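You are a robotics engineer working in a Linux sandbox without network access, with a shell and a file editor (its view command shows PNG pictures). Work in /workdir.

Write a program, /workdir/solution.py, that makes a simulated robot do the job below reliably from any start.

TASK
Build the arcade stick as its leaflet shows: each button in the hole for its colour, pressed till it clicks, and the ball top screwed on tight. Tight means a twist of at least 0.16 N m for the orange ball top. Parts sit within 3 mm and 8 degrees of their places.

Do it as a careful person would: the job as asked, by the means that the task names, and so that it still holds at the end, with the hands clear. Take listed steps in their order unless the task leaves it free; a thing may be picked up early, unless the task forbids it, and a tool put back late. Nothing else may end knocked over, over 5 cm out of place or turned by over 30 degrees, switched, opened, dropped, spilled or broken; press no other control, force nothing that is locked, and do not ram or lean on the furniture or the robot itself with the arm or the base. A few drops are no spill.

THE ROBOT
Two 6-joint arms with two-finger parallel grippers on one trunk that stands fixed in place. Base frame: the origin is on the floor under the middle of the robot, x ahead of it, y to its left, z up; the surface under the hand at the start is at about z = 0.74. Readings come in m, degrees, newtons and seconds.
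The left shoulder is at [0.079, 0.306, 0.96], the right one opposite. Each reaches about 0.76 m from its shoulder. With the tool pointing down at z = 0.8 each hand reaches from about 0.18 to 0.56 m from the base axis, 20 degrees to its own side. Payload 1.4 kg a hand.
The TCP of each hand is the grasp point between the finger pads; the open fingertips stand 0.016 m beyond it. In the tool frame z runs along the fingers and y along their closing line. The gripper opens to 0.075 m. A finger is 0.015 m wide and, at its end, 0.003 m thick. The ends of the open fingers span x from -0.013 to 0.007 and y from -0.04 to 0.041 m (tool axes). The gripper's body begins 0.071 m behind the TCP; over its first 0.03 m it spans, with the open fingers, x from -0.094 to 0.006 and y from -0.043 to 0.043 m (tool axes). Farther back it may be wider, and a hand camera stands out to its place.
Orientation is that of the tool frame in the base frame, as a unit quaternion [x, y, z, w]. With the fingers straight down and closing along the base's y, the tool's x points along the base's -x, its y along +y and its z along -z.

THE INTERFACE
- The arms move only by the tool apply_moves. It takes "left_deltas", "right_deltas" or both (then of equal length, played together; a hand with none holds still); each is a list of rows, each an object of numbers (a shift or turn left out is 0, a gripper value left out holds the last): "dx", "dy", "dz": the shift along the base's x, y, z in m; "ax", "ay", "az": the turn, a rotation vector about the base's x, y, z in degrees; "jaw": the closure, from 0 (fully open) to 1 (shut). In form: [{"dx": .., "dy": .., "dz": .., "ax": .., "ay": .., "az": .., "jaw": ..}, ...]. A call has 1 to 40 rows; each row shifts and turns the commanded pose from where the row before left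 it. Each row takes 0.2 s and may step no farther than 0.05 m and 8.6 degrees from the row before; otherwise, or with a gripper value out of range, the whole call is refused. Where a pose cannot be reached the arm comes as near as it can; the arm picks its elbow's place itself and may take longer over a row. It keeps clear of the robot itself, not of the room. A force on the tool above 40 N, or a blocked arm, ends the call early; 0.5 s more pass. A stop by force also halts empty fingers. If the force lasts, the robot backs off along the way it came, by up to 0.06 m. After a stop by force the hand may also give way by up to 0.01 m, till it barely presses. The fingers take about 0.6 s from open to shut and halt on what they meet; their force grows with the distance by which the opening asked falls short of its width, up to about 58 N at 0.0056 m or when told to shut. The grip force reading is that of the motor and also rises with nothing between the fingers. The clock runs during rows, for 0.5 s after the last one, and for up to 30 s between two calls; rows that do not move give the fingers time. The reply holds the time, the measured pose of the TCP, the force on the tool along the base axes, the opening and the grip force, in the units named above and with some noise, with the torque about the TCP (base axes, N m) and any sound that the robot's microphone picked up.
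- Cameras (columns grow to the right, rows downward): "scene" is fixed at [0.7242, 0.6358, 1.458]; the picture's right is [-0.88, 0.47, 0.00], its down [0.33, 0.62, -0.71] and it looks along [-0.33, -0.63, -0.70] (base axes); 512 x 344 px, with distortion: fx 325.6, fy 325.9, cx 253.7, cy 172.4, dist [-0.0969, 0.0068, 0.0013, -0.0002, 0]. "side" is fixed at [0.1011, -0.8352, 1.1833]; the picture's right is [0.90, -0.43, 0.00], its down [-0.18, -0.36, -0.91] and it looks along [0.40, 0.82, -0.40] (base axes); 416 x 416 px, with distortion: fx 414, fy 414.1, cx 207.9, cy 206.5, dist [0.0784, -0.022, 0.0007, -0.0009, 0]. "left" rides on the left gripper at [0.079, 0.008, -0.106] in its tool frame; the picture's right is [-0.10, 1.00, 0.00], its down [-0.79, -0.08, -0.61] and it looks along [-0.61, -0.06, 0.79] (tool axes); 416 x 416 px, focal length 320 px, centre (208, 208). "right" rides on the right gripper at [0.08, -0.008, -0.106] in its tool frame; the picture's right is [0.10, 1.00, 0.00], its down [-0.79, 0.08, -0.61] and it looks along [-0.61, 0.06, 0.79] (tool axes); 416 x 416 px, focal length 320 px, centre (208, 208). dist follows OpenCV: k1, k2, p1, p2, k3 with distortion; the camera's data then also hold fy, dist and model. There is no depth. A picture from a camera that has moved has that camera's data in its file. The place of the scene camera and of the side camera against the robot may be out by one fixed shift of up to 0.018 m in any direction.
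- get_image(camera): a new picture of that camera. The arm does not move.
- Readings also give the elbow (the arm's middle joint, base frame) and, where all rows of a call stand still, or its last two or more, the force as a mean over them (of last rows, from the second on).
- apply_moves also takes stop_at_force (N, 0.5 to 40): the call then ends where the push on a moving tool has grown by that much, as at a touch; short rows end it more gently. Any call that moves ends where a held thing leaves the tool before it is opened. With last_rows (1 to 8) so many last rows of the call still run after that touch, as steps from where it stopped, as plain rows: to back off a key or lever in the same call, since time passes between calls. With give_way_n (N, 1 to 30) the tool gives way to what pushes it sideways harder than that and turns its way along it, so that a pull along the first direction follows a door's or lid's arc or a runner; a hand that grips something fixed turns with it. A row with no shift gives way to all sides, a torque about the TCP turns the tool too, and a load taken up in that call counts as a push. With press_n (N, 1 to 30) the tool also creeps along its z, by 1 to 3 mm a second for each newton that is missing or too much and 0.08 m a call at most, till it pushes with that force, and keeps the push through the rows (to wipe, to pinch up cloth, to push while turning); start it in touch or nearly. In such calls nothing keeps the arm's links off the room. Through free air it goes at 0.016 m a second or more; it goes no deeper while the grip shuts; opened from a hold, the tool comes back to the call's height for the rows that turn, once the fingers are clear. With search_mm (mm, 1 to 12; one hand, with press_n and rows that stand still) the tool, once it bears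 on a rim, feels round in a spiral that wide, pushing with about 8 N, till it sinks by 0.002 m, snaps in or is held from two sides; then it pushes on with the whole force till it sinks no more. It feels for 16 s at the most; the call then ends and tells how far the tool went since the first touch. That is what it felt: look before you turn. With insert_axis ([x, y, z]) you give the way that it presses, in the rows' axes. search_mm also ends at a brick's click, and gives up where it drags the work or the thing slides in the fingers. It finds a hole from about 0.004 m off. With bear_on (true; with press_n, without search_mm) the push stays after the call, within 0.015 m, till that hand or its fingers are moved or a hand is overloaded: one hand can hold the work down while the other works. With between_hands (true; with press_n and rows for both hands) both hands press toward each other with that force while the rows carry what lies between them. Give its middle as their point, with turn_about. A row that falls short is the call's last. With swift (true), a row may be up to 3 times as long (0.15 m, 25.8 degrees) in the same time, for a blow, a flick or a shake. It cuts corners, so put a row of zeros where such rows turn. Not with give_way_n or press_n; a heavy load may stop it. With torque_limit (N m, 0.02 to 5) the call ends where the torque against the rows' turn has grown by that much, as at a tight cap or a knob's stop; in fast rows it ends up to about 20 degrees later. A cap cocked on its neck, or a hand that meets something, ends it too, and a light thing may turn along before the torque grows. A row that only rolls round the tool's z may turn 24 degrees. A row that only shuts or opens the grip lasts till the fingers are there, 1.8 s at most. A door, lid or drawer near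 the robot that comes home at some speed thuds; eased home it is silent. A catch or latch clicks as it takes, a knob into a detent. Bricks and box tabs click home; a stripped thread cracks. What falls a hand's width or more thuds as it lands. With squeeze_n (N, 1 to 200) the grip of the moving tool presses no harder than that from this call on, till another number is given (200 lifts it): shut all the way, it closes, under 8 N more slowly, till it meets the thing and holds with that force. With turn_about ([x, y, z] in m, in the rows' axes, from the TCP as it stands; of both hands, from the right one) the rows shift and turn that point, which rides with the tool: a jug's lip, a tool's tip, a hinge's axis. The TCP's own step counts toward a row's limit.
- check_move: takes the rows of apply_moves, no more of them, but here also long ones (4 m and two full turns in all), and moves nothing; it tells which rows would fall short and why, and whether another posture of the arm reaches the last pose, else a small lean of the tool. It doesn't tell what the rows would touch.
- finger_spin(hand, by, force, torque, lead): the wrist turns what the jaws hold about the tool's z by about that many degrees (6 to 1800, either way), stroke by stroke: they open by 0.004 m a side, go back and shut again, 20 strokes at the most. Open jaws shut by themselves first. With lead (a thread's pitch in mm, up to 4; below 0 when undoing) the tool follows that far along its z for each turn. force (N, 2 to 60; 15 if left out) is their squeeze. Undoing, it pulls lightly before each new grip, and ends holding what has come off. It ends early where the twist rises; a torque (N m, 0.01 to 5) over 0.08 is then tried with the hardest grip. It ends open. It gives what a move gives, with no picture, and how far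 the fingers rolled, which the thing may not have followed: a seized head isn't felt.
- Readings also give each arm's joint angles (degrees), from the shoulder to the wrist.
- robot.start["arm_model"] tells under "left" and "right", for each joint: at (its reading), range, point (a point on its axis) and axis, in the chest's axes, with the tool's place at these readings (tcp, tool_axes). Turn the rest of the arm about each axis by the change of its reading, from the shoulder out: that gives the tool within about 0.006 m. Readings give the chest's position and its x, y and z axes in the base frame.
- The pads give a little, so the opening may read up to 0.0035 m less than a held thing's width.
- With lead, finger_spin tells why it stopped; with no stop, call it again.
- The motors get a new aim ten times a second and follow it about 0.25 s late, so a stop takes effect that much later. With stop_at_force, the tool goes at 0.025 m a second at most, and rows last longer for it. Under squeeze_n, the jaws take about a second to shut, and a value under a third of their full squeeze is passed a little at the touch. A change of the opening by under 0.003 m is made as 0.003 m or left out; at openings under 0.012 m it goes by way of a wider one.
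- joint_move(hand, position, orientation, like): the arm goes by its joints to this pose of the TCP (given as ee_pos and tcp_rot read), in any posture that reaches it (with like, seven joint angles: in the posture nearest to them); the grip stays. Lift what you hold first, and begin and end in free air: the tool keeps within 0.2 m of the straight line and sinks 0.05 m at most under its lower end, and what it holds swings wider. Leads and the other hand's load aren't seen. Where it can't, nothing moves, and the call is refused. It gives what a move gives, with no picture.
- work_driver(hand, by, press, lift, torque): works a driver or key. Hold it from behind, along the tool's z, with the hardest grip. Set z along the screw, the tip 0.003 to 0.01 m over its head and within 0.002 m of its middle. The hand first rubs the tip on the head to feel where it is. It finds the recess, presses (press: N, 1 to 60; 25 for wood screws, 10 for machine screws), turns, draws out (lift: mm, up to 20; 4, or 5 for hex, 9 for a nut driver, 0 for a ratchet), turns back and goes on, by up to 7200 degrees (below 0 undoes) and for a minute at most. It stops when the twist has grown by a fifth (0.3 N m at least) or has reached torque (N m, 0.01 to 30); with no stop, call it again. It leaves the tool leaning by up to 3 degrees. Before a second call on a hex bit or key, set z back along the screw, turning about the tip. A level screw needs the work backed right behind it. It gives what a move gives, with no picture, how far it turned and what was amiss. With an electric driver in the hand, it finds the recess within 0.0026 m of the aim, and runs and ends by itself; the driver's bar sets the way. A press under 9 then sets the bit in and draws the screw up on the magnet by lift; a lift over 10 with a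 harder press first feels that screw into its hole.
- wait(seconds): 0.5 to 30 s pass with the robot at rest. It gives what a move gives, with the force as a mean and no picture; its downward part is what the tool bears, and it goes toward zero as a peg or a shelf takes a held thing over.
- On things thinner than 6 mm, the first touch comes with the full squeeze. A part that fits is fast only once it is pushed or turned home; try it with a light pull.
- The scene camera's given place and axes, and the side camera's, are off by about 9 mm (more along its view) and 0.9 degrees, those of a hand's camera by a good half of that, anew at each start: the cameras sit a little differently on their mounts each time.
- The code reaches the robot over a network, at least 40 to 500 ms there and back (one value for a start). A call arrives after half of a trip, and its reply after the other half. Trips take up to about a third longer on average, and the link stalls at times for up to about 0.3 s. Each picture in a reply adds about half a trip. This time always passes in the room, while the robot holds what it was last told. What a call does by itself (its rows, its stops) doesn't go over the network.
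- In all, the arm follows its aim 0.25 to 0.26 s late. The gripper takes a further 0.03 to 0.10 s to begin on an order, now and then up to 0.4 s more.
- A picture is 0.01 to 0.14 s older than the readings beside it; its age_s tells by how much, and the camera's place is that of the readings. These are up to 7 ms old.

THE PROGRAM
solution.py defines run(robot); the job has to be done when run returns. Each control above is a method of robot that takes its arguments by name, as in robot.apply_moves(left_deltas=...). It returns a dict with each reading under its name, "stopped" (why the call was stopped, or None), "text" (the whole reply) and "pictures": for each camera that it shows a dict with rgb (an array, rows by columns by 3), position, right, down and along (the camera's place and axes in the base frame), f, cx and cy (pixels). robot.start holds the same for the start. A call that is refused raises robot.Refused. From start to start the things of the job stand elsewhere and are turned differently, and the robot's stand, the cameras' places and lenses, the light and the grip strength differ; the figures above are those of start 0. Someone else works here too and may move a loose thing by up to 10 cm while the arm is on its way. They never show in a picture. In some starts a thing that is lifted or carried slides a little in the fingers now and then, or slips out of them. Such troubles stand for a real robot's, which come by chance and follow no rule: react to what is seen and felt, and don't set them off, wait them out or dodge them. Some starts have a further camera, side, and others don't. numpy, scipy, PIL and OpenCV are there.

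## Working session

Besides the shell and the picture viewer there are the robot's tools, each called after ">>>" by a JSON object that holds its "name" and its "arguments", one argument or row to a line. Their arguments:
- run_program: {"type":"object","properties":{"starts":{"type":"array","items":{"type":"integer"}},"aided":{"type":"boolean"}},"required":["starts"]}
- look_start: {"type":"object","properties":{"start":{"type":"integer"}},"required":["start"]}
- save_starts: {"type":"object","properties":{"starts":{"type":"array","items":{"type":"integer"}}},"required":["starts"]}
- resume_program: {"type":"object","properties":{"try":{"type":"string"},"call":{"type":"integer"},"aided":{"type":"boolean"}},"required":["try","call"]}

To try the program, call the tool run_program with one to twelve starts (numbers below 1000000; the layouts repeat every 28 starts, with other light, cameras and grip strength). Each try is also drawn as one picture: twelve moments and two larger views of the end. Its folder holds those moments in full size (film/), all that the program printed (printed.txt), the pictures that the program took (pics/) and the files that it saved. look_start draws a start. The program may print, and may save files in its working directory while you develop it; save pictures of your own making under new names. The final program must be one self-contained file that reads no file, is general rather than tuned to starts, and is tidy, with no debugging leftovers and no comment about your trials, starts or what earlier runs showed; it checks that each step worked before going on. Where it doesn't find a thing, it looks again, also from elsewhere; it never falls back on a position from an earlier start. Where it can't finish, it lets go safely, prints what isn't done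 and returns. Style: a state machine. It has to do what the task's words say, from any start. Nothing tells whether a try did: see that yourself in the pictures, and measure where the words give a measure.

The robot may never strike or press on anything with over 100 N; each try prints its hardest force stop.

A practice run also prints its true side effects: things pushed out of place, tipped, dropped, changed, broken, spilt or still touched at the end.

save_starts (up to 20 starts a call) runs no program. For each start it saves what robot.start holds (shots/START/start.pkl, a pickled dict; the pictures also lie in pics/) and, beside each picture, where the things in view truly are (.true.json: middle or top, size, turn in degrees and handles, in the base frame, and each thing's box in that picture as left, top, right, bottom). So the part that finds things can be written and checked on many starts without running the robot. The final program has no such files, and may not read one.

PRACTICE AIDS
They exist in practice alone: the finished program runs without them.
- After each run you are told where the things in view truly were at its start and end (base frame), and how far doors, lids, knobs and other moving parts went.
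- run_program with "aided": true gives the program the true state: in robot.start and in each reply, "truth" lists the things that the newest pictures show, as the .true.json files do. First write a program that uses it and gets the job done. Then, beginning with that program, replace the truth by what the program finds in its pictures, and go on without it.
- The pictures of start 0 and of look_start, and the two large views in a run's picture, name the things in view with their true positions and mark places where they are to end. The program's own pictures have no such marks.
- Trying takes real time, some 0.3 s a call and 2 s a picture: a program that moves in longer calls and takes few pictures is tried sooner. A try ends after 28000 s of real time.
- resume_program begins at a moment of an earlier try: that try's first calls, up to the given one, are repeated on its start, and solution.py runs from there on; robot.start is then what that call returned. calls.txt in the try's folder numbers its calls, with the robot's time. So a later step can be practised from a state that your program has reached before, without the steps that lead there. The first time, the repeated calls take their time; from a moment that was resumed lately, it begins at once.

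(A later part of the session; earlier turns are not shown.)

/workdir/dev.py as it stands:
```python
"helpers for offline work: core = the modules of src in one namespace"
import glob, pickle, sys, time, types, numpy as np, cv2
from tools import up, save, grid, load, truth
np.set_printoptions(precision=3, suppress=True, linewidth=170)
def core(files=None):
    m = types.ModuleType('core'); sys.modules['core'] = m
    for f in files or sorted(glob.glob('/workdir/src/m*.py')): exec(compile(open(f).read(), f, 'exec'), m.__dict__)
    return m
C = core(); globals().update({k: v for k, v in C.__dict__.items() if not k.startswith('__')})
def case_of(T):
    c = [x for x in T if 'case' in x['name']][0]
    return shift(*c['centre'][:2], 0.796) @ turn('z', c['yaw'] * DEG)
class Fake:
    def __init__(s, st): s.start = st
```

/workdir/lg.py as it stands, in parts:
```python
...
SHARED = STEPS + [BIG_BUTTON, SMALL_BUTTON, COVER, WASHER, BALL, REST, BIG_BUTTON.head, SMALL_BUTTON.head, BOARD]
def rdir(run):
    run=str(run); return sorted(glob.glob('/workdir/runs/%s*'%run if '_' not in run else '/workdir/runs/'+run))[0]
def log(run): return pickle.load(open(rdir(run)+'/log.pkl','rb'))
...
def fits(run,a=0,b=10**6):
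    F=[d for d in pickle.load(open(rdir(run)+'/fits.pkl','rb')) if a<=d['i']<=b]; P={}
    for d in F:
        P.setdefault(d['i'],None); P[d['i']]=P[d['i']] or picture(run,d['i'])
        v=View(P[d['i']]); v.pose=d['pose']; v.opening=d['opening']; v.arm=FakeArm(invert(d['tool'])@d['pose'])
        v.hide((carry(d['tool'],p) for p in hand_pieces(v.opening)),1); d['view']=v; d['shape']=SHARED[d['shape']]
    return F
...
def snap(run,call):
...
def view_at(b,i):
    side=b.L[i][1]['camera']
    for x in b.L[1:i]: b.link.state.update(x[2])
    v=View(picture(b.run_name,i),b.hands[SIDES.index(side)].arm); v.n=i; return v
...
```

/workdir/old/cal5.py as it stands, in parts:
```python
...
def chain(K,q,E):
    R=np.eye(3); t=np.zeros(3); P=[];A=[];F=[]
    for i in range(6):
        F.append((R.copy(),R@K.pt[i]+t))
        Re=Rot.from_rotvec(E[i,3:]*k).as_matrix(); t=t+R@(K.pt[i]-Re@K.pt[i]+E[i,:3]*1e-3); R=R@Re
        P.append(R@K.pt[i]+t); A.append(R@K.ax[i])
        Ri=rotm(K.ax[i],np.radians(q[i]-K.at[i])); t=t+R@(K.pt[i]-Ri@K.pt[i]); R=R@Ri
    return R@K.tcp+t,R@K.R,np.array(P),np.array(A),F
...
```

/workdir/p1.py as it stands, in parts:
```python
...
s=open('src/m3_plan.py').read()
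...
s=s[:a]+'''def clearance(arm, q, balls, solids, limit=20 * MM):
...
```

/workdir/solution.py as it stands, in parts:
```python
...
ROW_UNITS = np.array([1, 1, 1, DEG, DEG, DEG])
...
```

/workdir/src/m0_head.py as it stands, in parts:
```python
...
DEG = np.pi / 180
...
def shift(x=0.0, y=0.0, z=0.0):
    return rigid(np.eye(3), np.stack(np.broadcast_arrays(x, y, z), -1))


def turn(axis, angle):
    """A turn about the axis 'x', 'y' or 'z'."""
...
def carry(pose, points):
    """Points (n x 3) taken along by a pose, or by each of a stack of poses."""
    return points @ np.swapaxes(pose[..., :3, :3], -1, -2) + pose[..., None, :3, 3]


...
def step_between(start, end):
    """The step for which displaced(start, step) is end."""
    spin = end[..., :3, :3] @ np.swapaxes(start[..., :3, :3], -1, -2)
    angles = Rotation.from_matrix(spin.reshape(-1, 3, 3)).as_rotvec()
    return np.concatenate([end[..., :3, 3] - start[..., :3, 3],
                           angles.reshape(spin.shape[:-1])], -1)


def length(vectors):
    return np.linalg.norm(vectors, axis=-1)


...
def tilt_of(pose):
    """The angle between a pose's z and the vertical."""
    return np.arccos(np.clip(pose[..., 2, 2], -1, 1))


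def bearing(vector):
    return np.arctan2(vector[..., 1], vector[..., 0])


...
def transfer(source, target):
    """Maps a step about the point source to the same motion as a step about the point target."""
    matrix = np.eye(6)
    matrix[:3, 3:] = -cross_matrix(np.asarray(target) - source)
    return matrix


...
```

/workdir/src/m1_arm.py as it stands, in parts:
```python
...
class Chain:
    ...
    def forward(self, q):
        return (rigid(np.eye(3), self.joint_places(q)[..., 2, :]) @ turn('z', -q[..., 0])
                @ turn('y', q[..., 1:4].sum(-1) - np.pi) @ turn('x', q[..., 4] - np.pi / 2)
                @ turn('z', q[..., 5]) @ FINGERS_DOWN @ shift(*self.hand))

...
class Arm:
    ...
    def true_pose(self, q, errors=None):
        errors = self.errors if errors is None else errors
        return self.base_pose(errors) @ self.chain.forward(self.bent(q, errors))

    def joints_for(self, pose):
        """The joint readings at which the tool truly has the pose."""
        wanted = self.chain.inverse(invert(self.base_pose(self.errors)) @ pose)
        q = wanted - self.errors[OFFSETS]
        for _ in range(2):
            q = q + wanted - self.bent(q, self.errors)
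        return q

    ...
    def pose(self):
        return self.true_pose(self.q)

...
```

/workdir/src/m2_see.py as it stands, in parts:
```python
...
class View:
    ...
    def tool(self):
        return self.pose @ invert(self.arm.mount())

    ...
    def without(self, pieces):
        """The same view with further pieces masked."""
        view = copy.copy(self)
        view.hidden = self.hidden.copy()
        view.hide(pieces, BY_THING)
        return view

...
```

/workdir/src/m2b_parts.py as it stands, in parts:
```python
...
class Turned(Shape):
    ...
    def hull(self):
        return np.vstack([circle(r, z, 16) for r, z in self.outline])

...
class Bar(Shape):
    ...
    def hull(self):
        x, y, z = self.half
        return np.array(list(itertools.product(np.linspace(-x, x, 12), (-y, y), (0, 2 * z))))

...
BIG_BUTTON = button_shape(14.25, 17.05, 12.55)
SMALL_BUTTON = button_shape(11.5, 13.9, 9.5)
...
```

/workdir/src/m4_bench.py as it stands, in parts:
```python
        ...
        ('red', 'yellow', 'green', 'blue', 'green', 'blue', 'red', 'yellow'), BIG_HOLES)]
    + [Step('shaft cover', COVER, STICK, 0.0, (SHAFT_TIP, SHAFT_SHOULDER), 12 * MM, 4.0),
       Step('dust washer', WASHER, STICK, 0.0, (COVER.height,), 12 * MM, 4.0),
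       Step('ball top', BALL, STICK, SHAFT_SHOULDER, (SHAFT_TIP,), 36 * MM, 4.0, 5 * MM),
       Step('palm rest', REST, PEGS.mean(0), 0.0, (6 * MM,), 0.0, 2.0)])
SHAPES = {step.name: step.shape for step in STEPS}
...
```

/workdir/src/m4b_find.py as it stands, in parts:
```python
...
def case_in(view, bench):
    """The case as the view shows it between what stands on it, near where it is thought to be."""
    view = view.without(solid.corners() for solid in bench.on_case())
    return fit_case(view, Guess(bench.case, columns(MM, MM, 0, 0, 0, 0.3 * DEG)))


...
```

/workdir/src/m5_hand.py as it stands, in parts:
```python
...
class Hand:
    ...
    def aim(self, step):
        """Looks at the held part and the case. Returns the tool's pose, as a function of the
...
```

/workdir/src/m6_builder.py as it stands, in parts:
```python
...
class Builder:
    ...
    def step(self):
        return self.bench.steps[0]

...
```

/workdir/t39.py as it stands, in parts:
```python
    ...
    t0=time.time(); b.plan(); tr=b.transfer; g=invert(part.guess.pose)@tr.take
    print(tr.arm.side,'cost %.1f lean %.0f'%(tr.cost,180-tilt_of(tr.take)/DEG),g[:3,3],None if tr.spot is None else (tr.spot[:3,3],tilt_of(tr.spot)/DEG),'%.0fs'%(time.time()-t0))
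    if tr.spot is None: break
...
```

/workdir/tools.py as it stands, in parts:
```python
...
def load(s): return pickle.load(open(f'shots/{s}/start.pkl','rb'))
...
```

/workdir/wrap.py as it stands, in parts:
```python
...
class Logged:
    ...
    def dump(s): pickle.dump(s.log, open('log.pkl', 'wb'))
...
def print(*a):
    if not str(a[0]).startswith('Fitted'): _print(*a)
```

```bash
cd /workdir && cat src/m2_see.py
```

```text
# ---------------------------------------------------------------------------------------------
# Pictures, and fitting models to them

BY_HAND, BY_THING = 1, 2       # marks for what is hidden in a picture


def camera_pose(picture):
    axes = np.transpose([picture['right'], picture['down'], picture['along']])
    return rigid(Rotation.from_matrix(axes).as_matrix(), picture['position'])


class View:
    """A picture with the pose of its camera; from a hand camera, also with the arm's state."""

    def __init__(self, picture, arm=None):
        self.rgb = np.asarray(picture['rgb'], np.float32)
        self.grey = self.rgb.mean(2)
        self.size = np.array(self.grey.shape[::-1])
        self.focal = np.array([picture['f'], picture.get('fy', picture['f'])])
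        self.centre = np.array([picture['cx'], picture['cy']]) - 0.5
        self.distortion = np.array(picture.get('dist', np.zeros(5)), float)
        self.pose, self.arm = camera_pose(picture), arm
        self.hidden, self.field = np.zeros(self.grey.shape, np.uint8), None
        if arm:
            self.q = arm.chain.inverse(self.pose @ invert(arm.given_mount))
            self.opening = arm.opening
            self.relocate()

    def relocate(self):
        """Takes the camera's pose from the arm's error model, and masks the hand."""
        self.pose = self.arm.camera(self.q)
        self.hidden[:] = 0
        self.hide((carry(self.tool, piece) for piece in hand_pieces(self.opening)), BY_HAND)

    @property
    def tool(self):
        return self.pose @ invert(self.arm.mount())

    @property
    def eye(self):
        return self.pose[:3, 3]

    def project(self, points):
        """Pixels of points; those behind the camera land far outside the picture."""
        local = (points - self.eye) @ self.pose[:3, :3]
        flat = local[..., :2] / np.maximum(local[..., 2:], 0.2 * length(local)[..., None])
        if self.distortion.any():
            k1, k2, p1, p2, k3 = self.distortion
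            x, y = flat[..., 0], flat[..., 1]
            r = np.minimum(x * x + y * y, 1.5)
            gain = 1 + r * (k1 + r * (k2 + r * k3))
            flat = np.stack([x * gain + 2 * p1 * x * y + p2 * (r + 2 * x * x),
                             y * gain + 2 * p2 * x * y + p1 * (r + 2 * y * y)], -1)
        return flat * self.focal + self.centre

    def rays(self, pixels):
        matrix = np.array([[self.focal[0], 0, self.centre[0]], [0, self.focal[1], self.centre[1]],
                           [0, 0, 1]])
        flat = cv2.undistortPoints(np.reshape(pixels, (-1, 1, 2)).astype(float), matrix,
                                   self.distortion)[:, 0]
        return unit(np.c_[flat, np.ones(len(flat))] @ self.pose[:3, :3].T)

    def on_level(self, pixels, height):
        rays = self.rays(pixels)
        return self.eye + rays * (height - self.eye[2]) / np.minimum(rays[:, 2:], -1e-3)

    def hide(self, pieces, mark):
        """Masks the outlines of convex pieces."""
        for piece in pieces:
            hull = cv2.convexHull(np.rint(self.project(piece) * 8).astype(np.int32))
            cv2.fillConvexPoly(self.hidden, hull, mark, shift=3)

    def without(self, pieces):
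        """The same view with further pieces masked."""
        view = copy.copy(self)
        view.hidden = self.hidden.copy()
        view.hide(pieces, BY_THING)
        return view

    def frames(self, pixels, margin):
        return ((pixels >= margin) & (pixels <= self.size - 1 - margin)).all(-1)

    def shows(self, pixels, margin, mark=BY_HAND):
        """Whether pixels lie in the picture and clear of what is masked, from that mark on."""
        mask = cv2.dilate(self.hidden, np.ones((2 * margin + 1, 2 * margin + 1), np.uint8))
        u, v = np.moveaxis(np.rint(np.clip(pixels, 0, self.size - 1)).astype(int), -1, 0)
        return self.frames(pixels, margin) & (mask[v, u] < mark)


def sample(image, pixels, smooth=cv2.INTER_CUBIC):
    """The image at an array (n x m x 2) of pixels."""
    return cv2.remap(image, pixels.astype(np.float32), None, smooth,
                     borderMode=cv2.BORDER_REPLICATE)


def profiles(image, pixels, normals, offsets):
    """The image across edges, at offsets along their normals, averaged a little along the edges."""
    across = pixels[:, None] + offsets[..., None] * normals[:, None]
    along = (normals[:, ::-1] * [1, -1])[:, None]
    return sum(sample(image, across + k * along) for k in (-1, 0, 1)) / 3


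def peaks(score, offsets):
    """For each row of scores, the index of its peak and the offset there, between the steps."""
    index = np.clip(score.argmax(1), 1, len(offsets) - 2)
    before, at, after = (score[np.arange(len(index)), index + k] for k in (-1, 0, 1))
    fraction = np.clip(0.5 * (before - after) / np.minimum(before - 2 * at + after, -1e-9), -1, 1)
    return index, offsets[index] + fraction * (offsets[1] - offsets[0])


def normals_of(view, points, tangents):
    """Pixels of points on lines, and the lines' normals in the picture."""
    pixels = view.project(points)
    along = unit(view.project(points + 1e-4 * tangents) - pixels)
    return pixels, along[:, ::-1] * [1, -1]


@dataclass
class Edges:
    """Model points, the pixels where their edges were found, and how many were looked for."""
    points: np.ndarray
    pixels: np.ndarray
    normals: np.ndarray
    sought: int


@dataclass
class Fit(Guess):
    seen: np.ndarray       # the pose as it looks, with the picture's bias
    matched: int
    sought: int
    surprise: float        # how many standard deviations the pose lies from the guess
    score: float = 0.0

    @property
    def share(self):
        return self.matched / max(self.sought, 1)

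    @property
    def merit(self):
        return self.score - 0.004 * self.surprise ** 2


def fit_model(views, guess, find_edges, reaches, start=None, bias=np.zeros((6, 0))):
    """Fits a model's pose to pictures.

    find_edges(view, pose, reach) looks for the model's edges within so many pixels; it begins
    at start, if that is given. The columns of bias are steps by which the model may seem off.
    """
    pose, doubt = guess.pose if start is None else start, np.c_[guess.doubt, bias]
    count, scales = doubt.shape[1], np.r_[[1 / MM] * 3, [0.5 / DEG] * 3]
    x = np.linalg.lstsq(np.vstack([doubt * scales[:, None], 0.1 * np.eye(count)]),
                        np.r_[step_between(guess.pose, pose) * scales, np.zeros(count)], None)[0]
    for reach in reaches:
        found = [(view, find_edges(view, pose, reach)) for view in views]
        for scale in (reach / 2, reach / 4, max(reach / 8, 0.35)):
            trials = displaced(guess.pose, (x + 1e-3 * np.eye(count + 1, count, -1)) @ doubt.T)
            misses = np.concatenate([((view.project(carry(trials, edges.points)) - edges.pixels)
                                      * edges.normals).sum(-1) for view, edges in found], 1)
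            miss, slope = misses[0], (misses[1:] - misses[0]) / 1e-3
            weighted = slope / (1 + (miss / scale) ** 2) / max(scale, 0.6) ** 2
            information = weighted @ slope.T + np.eye(count)
            x = x - np.linalg.solve(information, weighted @ miss + x)
        pose = displaced(guess.pose, doubt @ x)
    own = guess.doubt.shape[1]
    return Fit(displaced(guess.pose, guess.doubt @ x[:own]),
               guess.doubt @ np.linalg.cholesky(np.linalg.inv(information)[:own, :own]), pose,
               int((abs(miss) < 0.8).sum()), sum(edges.sought for _, edges in found), length(x))


# -- the fingers

def finger_points(points, opening):
    """Points of a finger (mm; y from its pad outward) for both fingers, in the tool's frame."""
    points = np.array(points, float) * MM + [0, opening / 2, 0]
    return [points, points * [1, -1, 1]]


def hand_pieces(opening):
    """Convex pieces that cover the hand as its camera sees it."""
    tip = [(6, 0, 15.5), (-6, 0, 15.5), (6, 3, 15), (-6, 3, 15), (-10.6, 0, 10), (6, 8.6, -16),
           (6, 0, -16), (-30.3, 0, -20)]
    root = [(6, 8.6, -16), (6, 0, -16), (-30.3, 0, -20), (6, 14.5, -28), (6, 24, -50),
            (6, 32, -72), (6, -2, -72), (-65, 0, -72)]
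    body = box_corners((-94, -60, -100), (6, 60, -62)) * MM
    return finger_points(tip, opening) + finger_points(root, opening) + [body]


FINGER_EDGES = [((-30.3, 0, -20), (-10.6, 0, 10), 14), ((-3, 0, 15), (4, 0, 15), 3),
                ((6, 3.8, 8), (6, 8.6, -16), 14), ((5.85, 14.5, -28), (6.3, 23.2, -50), 8)]


def find_finger_edges(view, pose, reach):
    """The outline of the dark fingers against what is brighter."""
    local = np.vstack([np.linspace(a, b, n) for a, b, n in FINGER_EDGES])
    tangents = np.vstack([np.tile(unit(np.subtract(b, a)), (n, 1)) for a, b, n in FINGER_EDGES])
    points = np.vstack(finger_points(local, view.opening))
    tangents = np.vstack([tangents, tangents * [-1, 1, -1]])
    pixels, normals = normals_of(view, carry(pose, points), tangents @ pose[:3, :3].T)
    offsets = np.arange(-reach - 1, reach + 1.01, 0.25)
    values = profiles(view.grey, pixels, normals, offsets)
    rise = values[:, 8:] - values[:, :-8]
    _, offset = peaks(rise, offsets[4:-4])
    good = rise.max(1) > 8
    return Edges(points[good], (pixels + offset[:, None] * normals)[good], normals[good], len(good))


# -- the case

def case_lines():
    """Points along the light lines printed on the case, with their tangents and widths."""
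    rows = []
    for (x, y), radius in RINGS:
        angle = np.linspace(0, 2 * np.pi, int(radius / (0.6 * MM)), endpoint=False)
        c, s, zero = np.cos(angle), np.sin(angle), 0 * angle
        rows.append(np.c_[x + radius * c, y + radius * s, zero, -s, c, zero, zero + 1.2 * MM])
    for first, last, y, width in STRIPES:
        rows.append([(x, y, 0, 1, 0, 0, width) for x in np.arange(first + 5 * MM, last - 4 * MM, 9 * MM)])
    rows = np.vstack(rows)
    return rows[:, :3], rows[:, 3:6], rows[:, 6]


CASE_LINES = case_lines()


def find_case_lines(view, pose, reach):
    points, tangents, widths = CASE_LINES
    places, tangents = carry(pose, points), tangents @ pose[:3, :3].T
    pixels, normals = normals_of(view, places, tangents)
    sideways = view.project(places + np.cross(tangents, pose[:3, 2]) * widths[:, None] / 2) - pixels
    half = np.maximum(abs((sideways * normals).sum(1)), 1.0)
    seen = view.shows(pixels, margin=4)
    if not seen.any():
        return Edges(points[seen], pixels[seen], normals[seen], 0)
    points, pixels, normals, half = points[seen], pixels[seen], normals[seen], half[seen, None]
    offsets = np.arange(-reach - 0.5, reach + 0.51, 0.5)
    a, b, c, d = (profiles(view.grey, pixels, normals, offsets + k)
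                  for k in (-half - 0.8, -half + 0.8, half - 0.8, half + 0.8))
    contrast = np.minimum(b - a, c - d) / (np.maximum(a, d) + 8)
    best, _ = peaks(np.minimum(contrast, 0.6) + 0.05 * contrast - 0.1 * abs(offsets) / reach, offsets)
    near = abs(offsets - offsets[best, None]) <= 1.5
    index, offset = peaks((b - a + c - d) * near, offsets)
    good = contrast[np.arange(len(index)), index] > 0.1
    return Edges(points[good], (pixels + offset[:, None] * normals)[good], normals[good], len(good))


def ridge_image(view):
    """High where the picture has thin, light lines."""
    light = cv2.GaussianBlur(np.log(view.grey + 8), (0, 0), 0.7)
    ridges = np.minimum(light - cv2.morphologyEx(light, cv2.MORPH_OPEN, np.ones((7, 7))), 0.5)
    return ridges * (view.hidden == 0)


def lock_on_case(view, guess):
    """Tries poses of the case within the doubt; returns those whose rings best meet light lines."""
    ridges = ridge_image(view)
    ridges = cv2.GaussianBlur(ridges, (0, 0), 2) - cv2.GaussianBlur(ridges, (0, 0), 8)
    slide, pad = 20, 64
    ridges = np.pad(cv2.resize(ridges, None, fx=0.5, fy=0.5, interpolation=cv2.INTER_AREA), pad)
    windows = np.lib.stride_tricks.sliding_window_view(ridges, (2 * slide + 1,) * 2)
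    points = CASE_LINES[0][CASE_LINES[2] < 2 * MM][::2]
    draws = np.random.default_rng(0).normal(size=(120, guess.doubt.shape[1])) * 1.3
    results = []
    for pose in displaced(guess.pose, np.vstack([0 * draws[0], draws]) @ guess.doubt.T):
        pixels = view.project(carry(pose, points))
        corner = np.rint(pixels / 2 - 0.25).astype(int) + pad - slide
        keep = ((corner >= 0) & (corner < windows.shape[1::-1])).all(1)
        if keep.sum() < 20:
            continue
        score = windows[corner[keep, 1], corner[keep, 0]].sum(0)
        v, u = np.unravel_index(score.argmax(), score.shape)
        middle = pixels[keep].mean(0)
        old, new = view.rays([middle, middle + 2 * np.array([u - slide, v - slide])])
        swing = transfer(view.eye, pose[:3, 3])[:, 3:] @ np.cross(old, new)
        results.append((score.max(), displaced(pose, swing)))
    return [pose for _, pose in sorted(results, key=lambda result: -result[0])[:3]]


@dataclass
class Sighting:
    """The camera's pose against the case, with its covariance, at some joint readings."""
    q: np.ndarray
    camera: np.ndarray
    noise: np.ndarray


def fit_case(view, case):
    """The case as a hand's view shows it, where it is expected within the guess; or None."""
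    origin = case.pose[:3, 3]
    guess = case.widened(transfer(view.eye, origin) @ view.arm.doubt(view.q))
    middle = view.on_level(view.centre, origin[2])[0]
    blur = np.linalg.norm((transfer(origin, middle) @ guess.doubt)[:3])
    if blur < 3 * MM:
        fits = [fit_model([view], guess, find_case_lines, (6, 4, 3, 2, 2))]
    else:
        fits = [fit_model([view], Guess(start, WIDE_DOUBT), find_case_lines, (6, 5, 4, 3, 2, 2))
                for start in lock_on_case(view, guess)]
    return max(fits, key=lambda fit: fit.matched, default=None)


WIDE_DOUBT = columns(*[15 * MM] * 3, *[4 * DEG] * 3)


def sight_case(view, case):
    """Measures the camera against the case, which is expected within the guess; or None."""
    fit = fit_case(view, case)
    if fit is not None:
        fit = fit_model([view], Guess(fit.pose, WIDE_DOUBT), find_case_lines, (2, 2, 2))
    if fit is None or fit.matched < 70 or fit.share < 0.65:
        return None
    doubt = np.c_[transfer(fit.pose[:3, 3], view.eye) @ fit.doubt, view.arm.play(view.q)]
    return Sighting(view.q, invert(fit.pose) @ view.pose, doubt @ doubt.T)


def fit_fingers(arm, views):
    """Measures the camera's pose on the tool from the outline of the fingers."""
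    for view in views:
        view.pose = arm.given_mount
    doubt = transfer(arm.given_mount[:3, 3], np.zeros(3)) * ERROR_SPREAD[MOUNT] * 2
    guesses = [fit_model(views, Guess(shift(*start), doubt), find_finger_edges, (20, 14, 8, 5, 3, 2, 2))
               for start in np.vstack([np.zeros(3), np.eye(3), -np.eye(3)]) * 5 * MM]
    fit = max(guesses, key=lambda f: f.matched)
    for view in views:
        view.relocate()
    if fit.share < 0.3:
        return None
    mount = invert(fit.pose) @ arm.given_mount
    doubt = np.c_[fit.doubt * np.sqrt(len(views)), columns(*[0.1 * MM] * 3, 0, 0, 0)]
    doubt = transfer(np.zeros(3), mount[:3, 3]) @ doubt
    return mount, np.linalg.inv(np.linalg.cholesky(doubt @ doubt.T))
```

```bash
cd /workdir && cat > t49.py <<'E'
from lg import *
def name_of(t):
    n = t['name']
    return n.replace('small ', '').replace('arcade ', '') if 'button' in n else next((k for k in ('shaft cover', 'dust washer', 'ball top', 'palm rest') if k in n), None)
OUT=[]
for d in sorted(glob.glob('runs/%s_start*'%sys.argv[1])):
    run=d.split('/')[-1]; F={x['i']:x for x in pickle.load(open(d+'/fits.pkl','rb')) if x['state']=='bring'}; L=log(run)
    for i,x in F.items():
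        shape=SHARED[x['shape']]
        if shape not in (SMALL_BUTTON,BIG_BUTTON): continue
        b=snap(run,i); v=view_at(b,i); T=L[i][2]['truth']
        mid=carry(x['fit'],np.array([[0,0,shape.height/2]]))[0]
        t=sorted([t for t in T if name_of(t)==b.step.name],key=lambda t:length(t['centre']-mid)); c=[t for t in T if 'case' in t['name']]
        if not t or not c: continue
        case=case_in(v.without([carry(x['seen'],shape.hull())]),b.bench)
        if case is None: continue
        tc=shift(*c[0]['centre'][:2],0.796)@turn('z',c[0]['yaw']*DEG)
        ref=np.r_[b.step.place,0]
        tref=carry(tc,ref[None])[0]
        err=(mid-carry(case.pose,ref[None])[0])-(np.array(t[0]['centre'])-tref)
        h=turn('z',bearing(-v.tool[:3,0]))[:3,:3]
        ce=carry(case.pose,ref[None])[0]-carry(b.bench.case,ref[None])[0]
        sd=length((transfer(case.pose[:3,3],carry(case.pose,ref[None])[0])@case.doubt)[:3].T@h if 0 else (h.T@(transfer(case.pose[:3,3],carry(case.pose,ref[None])[0])@case.doubt)[:3]))
        OUT.append((b.step.name,len(b.bench.fitted),run[9:],i,180-tilt_of(v.tool)/DEG,err@h*1e3,ce@h*1e3,case.matched,case.sought,sd*1e3,(x['fit']-x['guess'][0])[:3,3]@h*1e3,x['score']))
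pickle.dump(OUT,open('/tmp/aim_%s.pkl'%sys.argv[1],'wb'))
E=np.array([o[5] for o in OUT]); print(len(E),E.mean(0),E.std(0))
for o in sorted(OUT,key=lambda o:-length(o[5][:2]))[:22]: print(*o[:4],'lean %.0f'%o[4],'err',o[5].round(1),'case',o[6].round(1),o[7],o[8],'sd',o[9].round(1),'pg',o[10].round(1),'%.2f'%o[11])
E
python3 t49.py 034; python3 lg.py calls 034_start20 110 135 | cut -c1-130
```

```text
128 [ 0.86   0.031 -0.002] [0.737 0.441 0.68 ]
blue button 5 43 233 lean 21 err [ 2.6 -0.7 -0.3] case [-0.1 -0.1 -0.3] 88 96 sd [0.2 0.1 0.2] pg [-0.3  0.3  0.2] 0.47
purple button 1 26 132 lean 20 err [ 2.6  0.3 -1.1] case [0.9 1.4 0.3] 55 55 sd [0.3 0.1 0.4] pg [0.9 0.4 0.4] 0.54
blue button 7 32 276 lean 0 err [ 2.4 -0.2 -1.3] case [ 0.9 -0.2 -0.1] 84 84 sd [0.1 0.1 0.1] pg [ 0.  -0.1 -0.2] 0.39
red button 2 32 159 lean 25 err [2.3 0.1 0.4] case [-0.1  0.6 -0.4] 147 147 sd [0.1 0.1 0.1] pg [ 1.8 -0.4  2.3] 0.49
blue button 5 43 225 lean 21 err [ 2.2 -0.6  0. ] case [ 0.1  0.9 -0.4] 89 95 sd [0.1 0.1 0.2] pg [-0.3 -0.4  0.3] 0.43
red button 8 32 306 lean 20 err [2.2 0.8 0.1] case [ 0.7  1.1 -0.1] 58 58 sd [0.6 0.1 0.6] pg [ 0.2 -0.  -0.3] 0.51
green button 6 32 252 lean 20 err [ 2.2  0.5 -0.3] case [-0.2 -1.2  0.1] 112 112 sd [0.1 0.  0.1] pg [ 0.2 -0.   0.7] 0.37
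green button 4 33 229 lean 20 err [ 2.2  0.1 -1. ] case [-0.2 -0.9 -0.5] 154 154 sd [0.1 0.  0.1] pg [0.6 0.2 1.5] 0.57
red button 8 18 304 lean 35 err [2.1 0.3 0.5] case [-0.3  1.4 -0.6] 69 69 sd [0.2 0.1 0.1] pg [ 0.4 -0.2  1.8] 0.60
red button 8 22 333 lean 15 err [ 2.1  0.1 -0.2] case [ 0.1 -0.2 -0.2] 75 80 sd [0.2 0.1 0.3] pg [0.7 0.3 1.1] 0.52
purple button 1 33 156 lean 45 err [ 2.  -0.3  0.2] case [-0.  -1.4 -0.3] 129 130 sd [0.2 0.1 0.1] pg [-0.  -0.1  0.7] 0.54
red button 8 21 296 lean 21 err [2. 0. 0.] case [-0.2  0.6 -0.2] 58 58 sd [0.3 0.1 0.3] pg [0.2 0.1 0.4] 0.49
red button 8 32 298 lean 20 err [ 1.8  0.6 -0.1] case [0.6 0.6 0.1] 59 59 sd [0.6 0.1 0.6] pg [ 0.3 -0.1 -0.3] 0.48
green button 4 12 217 lean 0 err [ 1.8 -0.6  0.2] case [1.1 0.4 0. ] 208 208 sd [0.1 0.  0.1] pg [ 0.5 -0.1  0.3] 0.47
yellow button 9 41 331 lean 25 err [ 1.7  0.5 -0. ] case [ 0.1 -0.9 -0.1] 40 40 sd [0.2 0.1 0.2] pg [0.3 0.1 0.2] 0.53
blue button 5 23 231 lean 30 err [1.8 0.2 0. ] case [-0.8  1.5 -0.8] 83 83 sd [0.1 0.1 0.1] pg [ 0.1 -0.2  0.2] 0.48
green button 6 20 325 lean 20 err [ 1.8 -0.1 -0.3] case [-0.1 -0.9 -0.1] 92 92 sd [0.1 0.1 0.1] pg [ 0.2 -0.4 -0.7] 0.54
blue button 7 23 277 lean 35 err [ 1.6 -0.6 -0. ] case [-0.6  1.1 -0.7] 85 85 sd [0.2 0.1 0.2] pg [-0.4 -0.3  0.1] 0.48
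green button 6 22 289 lean 0 err [ 1.7  0.2 -1. ] case [ 0.6 -0.3  0.3] 114 114 sd [0.1 0.1 0.1] pg [0.1 0.3 0.2] 0.51
green button 6 12 264 lean 1 err [ 1.6  0.5 -1.5] case [ 0.4 -1.4 -0.5] 85 85 sd [0.1 0.1 0.2] pg [ 0.6 -0.2 -0.4] 0.41
blue button 7 43 298 lean 0 err [ 1.4 -1.  -1.1] case [ 0.7  0.2 -0.1] 109 115 sd [0.1 0.1 0.1] pg [ 0.   0.1 -0.1] 0.63
yellow button 3 12 193 lean 16 err [1.4 0.9 0.7] case [-0.  -1.3 -0.4] 183 183 sd [0.1 0.  0.1] pg [ 0.7 -0.2  0.4] 0.47
110 r 6 d [-0.1  0.5 49.9]  p [ 494.3 -372.3  816.1] F [-2.7, 0.8, -0.5] Tz 0.03 w 25.6
111 r 23 d [ 45.1 207.3  28.1]  p [ 542.1 -167.3  848.7] F [-1.8, -0.9, -0.2] Tz 0.05 w 25.6
112 r 6 d [  0.1   1.2 -12.6]  p [ 542.5 -165.7  839.4] F [-0.6, -0.8, 0.1] Tz 0.0 w 25.6
113 get_image
114 r 10 d [  0.1   3.6 -25. ]  p [ 542.6 -162.3  824.3] F [0.4, -0.8, 4.9] Tz -0.02 w 25.6
115 r 40 d [-2.2 -2.2  7.2]  p [ 542.5 -163.5  824.5] F [-0.7, 1.2, 0.7] Tz -0.02 w 25.6
116 r 5 d [  0.1   1.4 -10.1]  p [ 542.1 -162.4  823.7] F [-0.4, -1.0, 5.4] Tz 0.02 w 25.6
117 r 40 d [-1.2 -2.2  7.2]  p [ 542.3 -162.8  824.1] F [-1.1, 0.0, 1.7] Tz 0.04 w 25.6
118 r 4 d [ 0.3  0.7 -9.7]  p [ 542.5 -163.2  824. ] F [0.5, -0.9, 5.6] Tz 0.0 w 25.6
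119 r 9 d [ 3.2  1.5 40.3]  p [ 542.  -162.   843.1] F [3.8, 0.7, -0.4] Tz 0.03 w 25.6
120 r 3 d [ 0.6 -0.2 -6.7]  p [ 543.4 -162.8  839. ] F [-1.4, 0.8, -0.6] Tz -0.01 w 25.6
121 get_image
122 r 10 d [ -0.6  -0.3 -24.9]  p [ 543.1 -162.3  823.9] F [1.1, -1.4, 4.7] Tz 0.0 w 25.6
123 r 40 d [-2.9 -2.4  1.7]  p [ 543.4 -163.5  824.5] F [-0.2, -0.2, 2.1] Tz -0.04 w 25.6
124 r 5 d [ -0.6   0.4 -10.4]  p [ 543.1 -163.1  823.8] F [-0.3, -1.5, 6.5] Tz -0.02 w 25.6
125 r 40 d [-1.  -1.4  6.6]  p [ 543.2 -163.4  824.2] F [1.0, -0.8, 2.9] Tz -0.01 w 25.6
126 r 5 d [ -0.4   0.3 -10.1]  p [ 543.3 -163.5  823.7] F [1.2, 0.1, 6.3] Tz 0.02 w 25.6
127 r 9 d [ 5.1  2.6 43.5]  p [ 542.8 -164.9  843.9] F [3.9, 0.7, -0.6] Tz 0.02 w 25.6
128 r 4 d [ 0.1  1.7 -7.8]  p [ 542.5 -162.5  837.9] F [0.6, 1.3, 0.9] Tz 0.03 w 25.6
129 get_image
130 r 10 d [  0.1   0.  -23.6]  p [ 544.1 -162.1  824.1] F [0.8, -0.6, 4.0] Tz 0.0 w 25.6
131 r 40 d [-4.3 -3.5  0. ]  p [ 543.9 -162.4  824.1] F [0.3, -0.2, 3.4] Tz 0.01 w 25.6
132 r 4 d [-1.3 -0.1 -9.8]  p [ 543.8 -162.5  823.5] F [0.3, -0.9, 5.9] Tz 0.02 w 25.6
133 r 40 d [-0.3 -0.9  6.1]  p [ 543.6 -162.7  823.7] F [0.3, -0.2, 3.4] Tz -0.03 w 25.6
134 r 4 d [-1.   0.2 -9.4]  p [ 543.4 -162.3  823.7] F [1.9, -0.5, 6.9] Tz -0.04 w 25.6
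135 r 10 d [ 6.5  3.2 44.7]  p [ 540.8 -163.9  841.3] F [-0.8, -0.7, -1.1] Tz -0.02 w 25.6
```

```bash
cd /workdir && python3 - <<'E'
import pickle,numpy as np
np.set_printoptions(precision=1,suppress=True)
O=pickle.load(open('/tmp/aim_034.pkl','rb'))
for o in O:
    if o[2]=='20' and o[1]==0: print(*o[:4],'lean %.0f'%o[4],'err',o[5].round(1),'case',o[6].round(1),o[7],o[8],'sd',o[9].round(1),'pg',o[10].round(1),'%.2f'%o[11])
for name in sorted({o[0] for o in O}):
    E=np.array([o[5] for o in O if o[0]==name]); print(name,len(E),E.mean(0),E.std(0))
for a,b in ((0,5),(5,18),(18,28),(28,60)):
    E=np.array([o[5] for o in O if a<=o[4]<b]); print(a,b,len(E),E.mean(0),E.std(0))
for s in sorted({o[2] for o in O}):
    E=np.array([o[5] for o in O if o[2]==s]); print(s,len(E),E.mean(0),E.std(0))
from lg import *
L=log('034_start20')
for i in (113,121,129,139,147,155,183):
    if 'truth' in L[i][2]:
        print(i,[(t['name'],t['centre'],t.get('tilt'),t['yaw']) for t in L[i][2]['truth'] if 'white' in t['name'] or 'case' in t['name']])
E
python3 lg.py fits 034_start20 111 186
```

```text
white button 0 20 113 lean 0 err [-0.  -0.4  0.8] case [-3.5  0.4  0.2] 74 74 sd [0.2 0.1 0.6] pg [ 0.8  0.5 -0.2] 0.79
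white button 0 20 121 lean 0 err [-0.1 -0.9  0.8] case [-2.5  0.7 -0.1] 74 74 sd [0.2 0.1 0.7] pg [ 0.7  0.4 -0.1] 0.79
white button 0 20 129 lean 0 err [ 0.4 -0.8  0.1] case [-3.1  0.4  0.1] 76 76 sd [0.2 0.1 0.6] pg [ 0.7  0.4 -0.1] 0.79
white button 0 20 140 lean 0 err [ 0.8 -0.5  0.7] case [ 0.3 -2.7  0.5] 100 100 sd [0.3 0.1 0.5] pg [0.7 0.4 0.3] 0.57
white button 0 20 148 lean 1 err [ 0.3 -0.3  1.1] case [-0.9 -2.1 -0.1] 87 87 sd [0.3 0.1 0.6] pg [0.7 0.4 0.3] 0.59
white button 0 20 156 lean 1 err [0.1 0.  1.5] case [-1.6 -2.  -0. ] 89 89 sd [0.3 0.1 0.5] pg [0.8 0.5 0.3] 0.60
white button 0 20 183 lean 15 err [0.3 0.1 0.4] case [ 0.  -1.  -0.7] 77 77 sd [0.2 0.1 0.3] pg [ 0.6  0.4 -0.2] 0.51
blue button 25 [ 1.2  0.  -0.3] [0.7 0.5 0.6]
green button 24 [ 0.9  0.1 -0.1] [0.7 0.3 0.7]
purple button 12 [ 1.  0. -0.] [0.7 0.4 0.5]
red button 25 [ 1.2  0.1 -0.4] [0.6 0.4 0.6]
white button 18 [ 0.3 -0.3  0.7] [0.5 0.4 0.4]
yellow button 24 [0.4 0.2 0.3] [0.7 0.5 0.4]
0 5 65 [ 0.7 -0.1 -0.2] [0.6 0.4 0.7]
5 18 17 [ 0.7  0.1 -0.1] [0.6 0.4 0.6]
18 28 21 [ 1.6  0.2 -0. ] [0.7 0.5 0.5]
28 60 25 [0.7 0.1 0.5] [0.8 0.4 0.4]
12 10 [ 1.3  0.2 -0.2] [0.4 0.5 0.8]
18 10 [0.7 0.1 0.1] [0.6 0.3 0.6]
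20 16 [ 0.5 -0.   0.4] [0.5 0.5 0.6]
21 10 [ 1.  -0.1 -0.1] [0.5 0.4 0.6]
22 10 [ 0.9 -0.  -0. ] [0.6 0.3 0.6]
23 10 [ 0.9 -0.   0. ] [0.6 0.4 0.6]
26 10 [ 0.7  0.1 -0.1] [0.8 0.2 0.7]
32 11 [ 1.3  0.5 -0.2] [0.9 0.5 0.6]
33 10 [ 1.1 -0.  -0.4] [0.6 0.3 0.6]
41 10 [ 0.4 -0.1  0. ] [0.9 0.6 0.6]
43 11 [ 0.8 -0.2 -0. ] [0.8 0.5 0.6]
9 10 [ 0.8 -0.1  0.2] [0.6 0.3 0.7]
113 [('grey arcade stick case', [0.416, -0.094, 0.789], 0, -178.0), ('white dust washer', [0.583, 0.175, 0.755], 0, -90.0), ('small white arcade button', [0.544, -0.168, 0.827], 1, -173.0)]
121 [('grey arcade stick case', [0.416, -0.094, 0.789], 0, -178.0), ('white dust washer', [0.583, 0.175, 0.755], 0, -90.0), ('small white arcade button', [0.545, -0.164, 0.827], 1, -173.0)]
129 [('grey arcade stick case', [0.416, -0.094, 0.789], 0, -178.0), ('white dust washer', [0.583, 0.175, 0.755], 0, -90.0), ('small white arcade button', [0.544, -0.164, 0.826], 0, -173.0)]
139 [('grey arcade stick case', [0.416, -0.094, 0.789], 0, -178.0), ('white dust washer', [0.583, 0.175, 0.755], 0, -90.0), ('small white arcade button', [0.544, -0.167, 0.826], 0, 50.0)]
147 [('grey arcade stick case', [0.416, -0.094, 0.789], 0, -178.0), ('white dust washer', [0.583, 0.175, 0.755], 0, -90.0), ('small white arcade button', [0.547, -0.165, 0.827], 1, 50.0)]
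155 [('grey arcade stick case', [0.416, -0.094, 0.789], 0, -178.0), ('white dust washer', [0.583, 0.175, 0.755], 0, -90.0), ('small white arcade button', [0.546, -0.165, 0.827], 1, 50.0)]
183 [('grey arcade stick case', [0.416, -0.094, 0.789], 0, -178.0), ('white dust washer', [0.583, 0.175, 0.755], 0, -90.0), ('small white arcade button', [0.542, -0.166, 0.824], 1, -66.0)]
```

View /workdir/v/a.png

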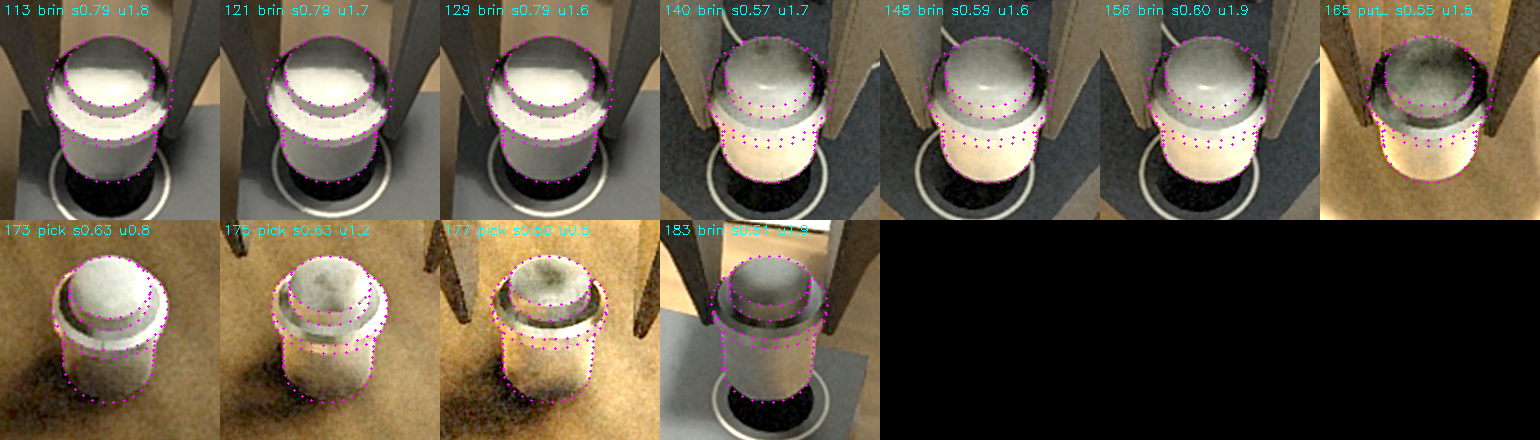

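```bash
cd /workdir && python3 - <<'E'
from lg import *
run='034_start20'; L=log(run)
print([(t['name'],t['centre']) for t in L[-1][2]['truth']+L[-2][2]['truth'] if 'white arc' in t['name']])
F={x['i']:x for x in pickle.load(open(rdir(run)+'/fits.pkl','rb')) if x['state']=='bring'}
for i in (113,121,129,140,148,156,183):
    x=F[i]; b=snap(run,i); v=view_at(b,i); shape=SMALL_BUTTON
    case=case_in(v.without([carry(x['seen'],shape.hull())]),b.bench)
    t=[t for t in L[i][2]['truth'] if 'white arc' in t['name']][0]
    hole=carry(case.pose,np.r_[b.step.place,0][None])[0]; mid=carry(x['fit'],np.array([[0,0,shape.height/2]]))[0]
    k=L[i+1][1]; rows=k['right_deltas']
    print(i,'hole',hole*1e3,'mid',mid*1e3,'true',t['centre'],'casetilt',case.pose[:2,2]/DEG,'part tilt',x['fit'][:2,2]/DEG,'\n    move',np.round([sum(r[c] for r in rows)*(1e3 if c[0]=='d' else 1) for c in('dx','dy','dz','ax','ay','az')],1),'went',(np.array(L[i+1][2]['right_ee_pos'])-L[i-1][2]['right_ee_pos'])*1e3, np.array(L[i-1][2]['right_joint angles']))
print(b.bench.case[:3,3],carry(b.bench.case,np.r_[b.step.place,0][None])[0])
E
```

```text
[('small white arcade button', [0.544, -0.167, 0.791]), ('small white arcade button', [0.544, -0.167, 0.791])]
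113 hole [ 543.422 -163.432  796.159] mid [ 543.404 -164.797  827.992] true [0.544, -0.168, 0.827] casetilt [-0.163  0.2  ] part tilt [-0.376  0.696] 
    move [  0.1   3.6 -25.    0.4   0.3  -0. ] went [  0.1   3.4 -15.1] [ 11.   59.    0.   48.2  74.9  91.1 103.3]
121 hole [ 543.648 -164.452  795.894] mid [ 544.116 -161.63   827.709] true [0.545, -0.164, 0.827] casetilt [-0.125  0.196] part tilt [-0.297 -0.066] 
    move [ -0.6  -0.3 -24.9  -0.4   0.2   0.1] went [ -0.3   0.5 -15.1] [ 11.1  59.4   0.   47.6  75.   90.5 103.4]
129 hole [ 543.45  -163.785  796.094] mid [ 543.035 -161.557  826.208] true [0.544, -0.164, 0.826] casetilt [-0.209  0.201] part tilt [-0.033  0.089] 
    move [  0.1   0.  -23.6  -0.1  -0.    0. ] went [  1.6   0.4 -13.8] [ 11.2  59.6   0.   47.6  75.2  90.7 103.5]
140 hole [ 544.729 -164.96   796.51 ] mid [ 545.036 -164.419  827.237] true [0.544, -0.167, 0.826] casetilt [-0.007  0.183] part tilt [ 0.719 -0.592] 
    move [  2.1   0.7 -23.8  -0.6  -0.6  -0. ] went [  3.8   1.2 -14. ] [  20.6   58.8    0.    48.9   74.4   91.1 -109.8]
148 hole [ 544.936 -166.322  795.942] mid [ 548.345 -164.334  828.072] true [0.547, -0.165, 0.827] casetilt [0.05  0.202] part tilt [-0.204 -0.185] 
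    move [ -1.1  -0.9 -25.3  -0.2   0.4   0. ] went [ -1.3  -0.6 -15. ] [  20.8   59.     0.    48.4   74.    92.  -109.5]
156 hole [ 545.263 -166.893  795.985] mid [ 547.588 -165.228  828.46 ] true [0.546, -0.165, 0.827] casetilt [-0.003  0.223] part tilt [ 0.281 -0.16 ] 
    move [  0.3  -0.5 -25.7  -0.3  -0.2   0.1] went [  2.   -1.3 -14.9] [  20.7   59.1    0.    48.1   74.5   92.  -109.6]
183 hole [ 543.007 -167.761  795.306] mid [ 541.667 -166.973  823.696] true [0.542, -0.166, 0.824] casetilt [ 0.226 -0.041] part tilt [0.332 0.051] 
    move [  1.   -1.2 -22.    0.2  -0.2   0.1] went [  1.9  -0.8 -21.4] [15.8 55.4  0.  53.9 57.7 91.6 -1. ]
[ 0.415 -0.094  0.796] [ 0.543 -0.167  0.796]
```

```bash
cd /workdir && python3 - <<'E'
from lg import *
run='034_start20'; L=log(run)
F={x['i']:x for x in pickle.load(open(rdir(run)+'/fits.pkl','rb')) if x['state']=='bring'}
for i in (113,121,148,183):
    x=F[i]; b=snap(run,i); v=view_at(b,i); shape=SMALL_BUTTON; h=b.hand; h.look=lambda: v; arm=h.arm
    at=h.aim(b.step); t=at(-0.010)
    print(i,'true step',step_between(v.tool,t)/ROW_UNITS*[1e3,1e3,1e3,1,1,1],'arm.pose-v.tool',step_between(v.tool,arm.pose)/ROW_UNITS*[1e3,1e3,1e3,1,1,1])
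    q=arm.joints_for(t)
    print('   reading step',step_between(arm.reading,arm.chain.forward(q))/ROW_UNITS*[1e3,1e3,1e3,1,1,1],'resid',step_between(t,arm.true_pose(q))[:3]*1e3)
    print('   ', x['pose'][:3,3]*1e3, v.pose[:3,3]*1e3)
print(arm.errors[:6]*1e3, arm.errors[6:16]/DEG)
E
```

```text
113 true step [  0.021   1.307 -25.327   0.496   0.214   0.004] arm.pose-v.tool [-0.092 -2.239 -0.274  0.04  -0.123 -0.013]
   reading step [  0.076   3.598 -24.982   0.453   0.333  -0.01 ] resid [ 0.013 -0.003  0.012]
    [542.452 -80.623 949.262] [542.452 -80.623 949.262]
121 true step [ -0.464  -2.704 -25.314  -0.261   0.172   0.004] arm.pose-v.tool [ 0.026 -2.352 -0.345  0.103 -0.074 -0.048]
   reading step [ -0.57   -0.318 -24.862  -0.368   0.249   0.058] resid [ 0.013 -0.003  0.012]
    [543.291 -78.895 949.929] [543.291 -78.895 949.929]
148 true step [ -3.337  -1.842 -25.631  -0.386   0.254   0.004] arm.pose-v.tool [-2.354 -0.828 -0.233 -0.15  -0.122  0.002]
   reading step [ -1.094  -0.944 -25.315  -0.239   0.382  -0.001] resid [-0.012 -0.007  0.012]
    [ 603.673 -224.891  950.211] [ 603.673 -224.891  950.211]
183 true step [  1.372  -0.828 -21.897   0.091  -0.106   0.004] arm.pose-v.tool [ 0.288  0.451  0.108 -0.057  0.045 -0.068]
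   reading step [  1.017  -1.181 -22.023   0.154  -0.146   0.076] resid [-0.002 -0.001  0.012]
    [ 434.954 -202.149  924.614] [ 434.954 -202.149  924.614]
[ 0.305 -0.313  0.297 -2.237 -5.595 -0.243] [ 0.012 -0.195 -0.314 -2.117  1.329 -2.819  0.049  0.021  0.521  0.612]
```

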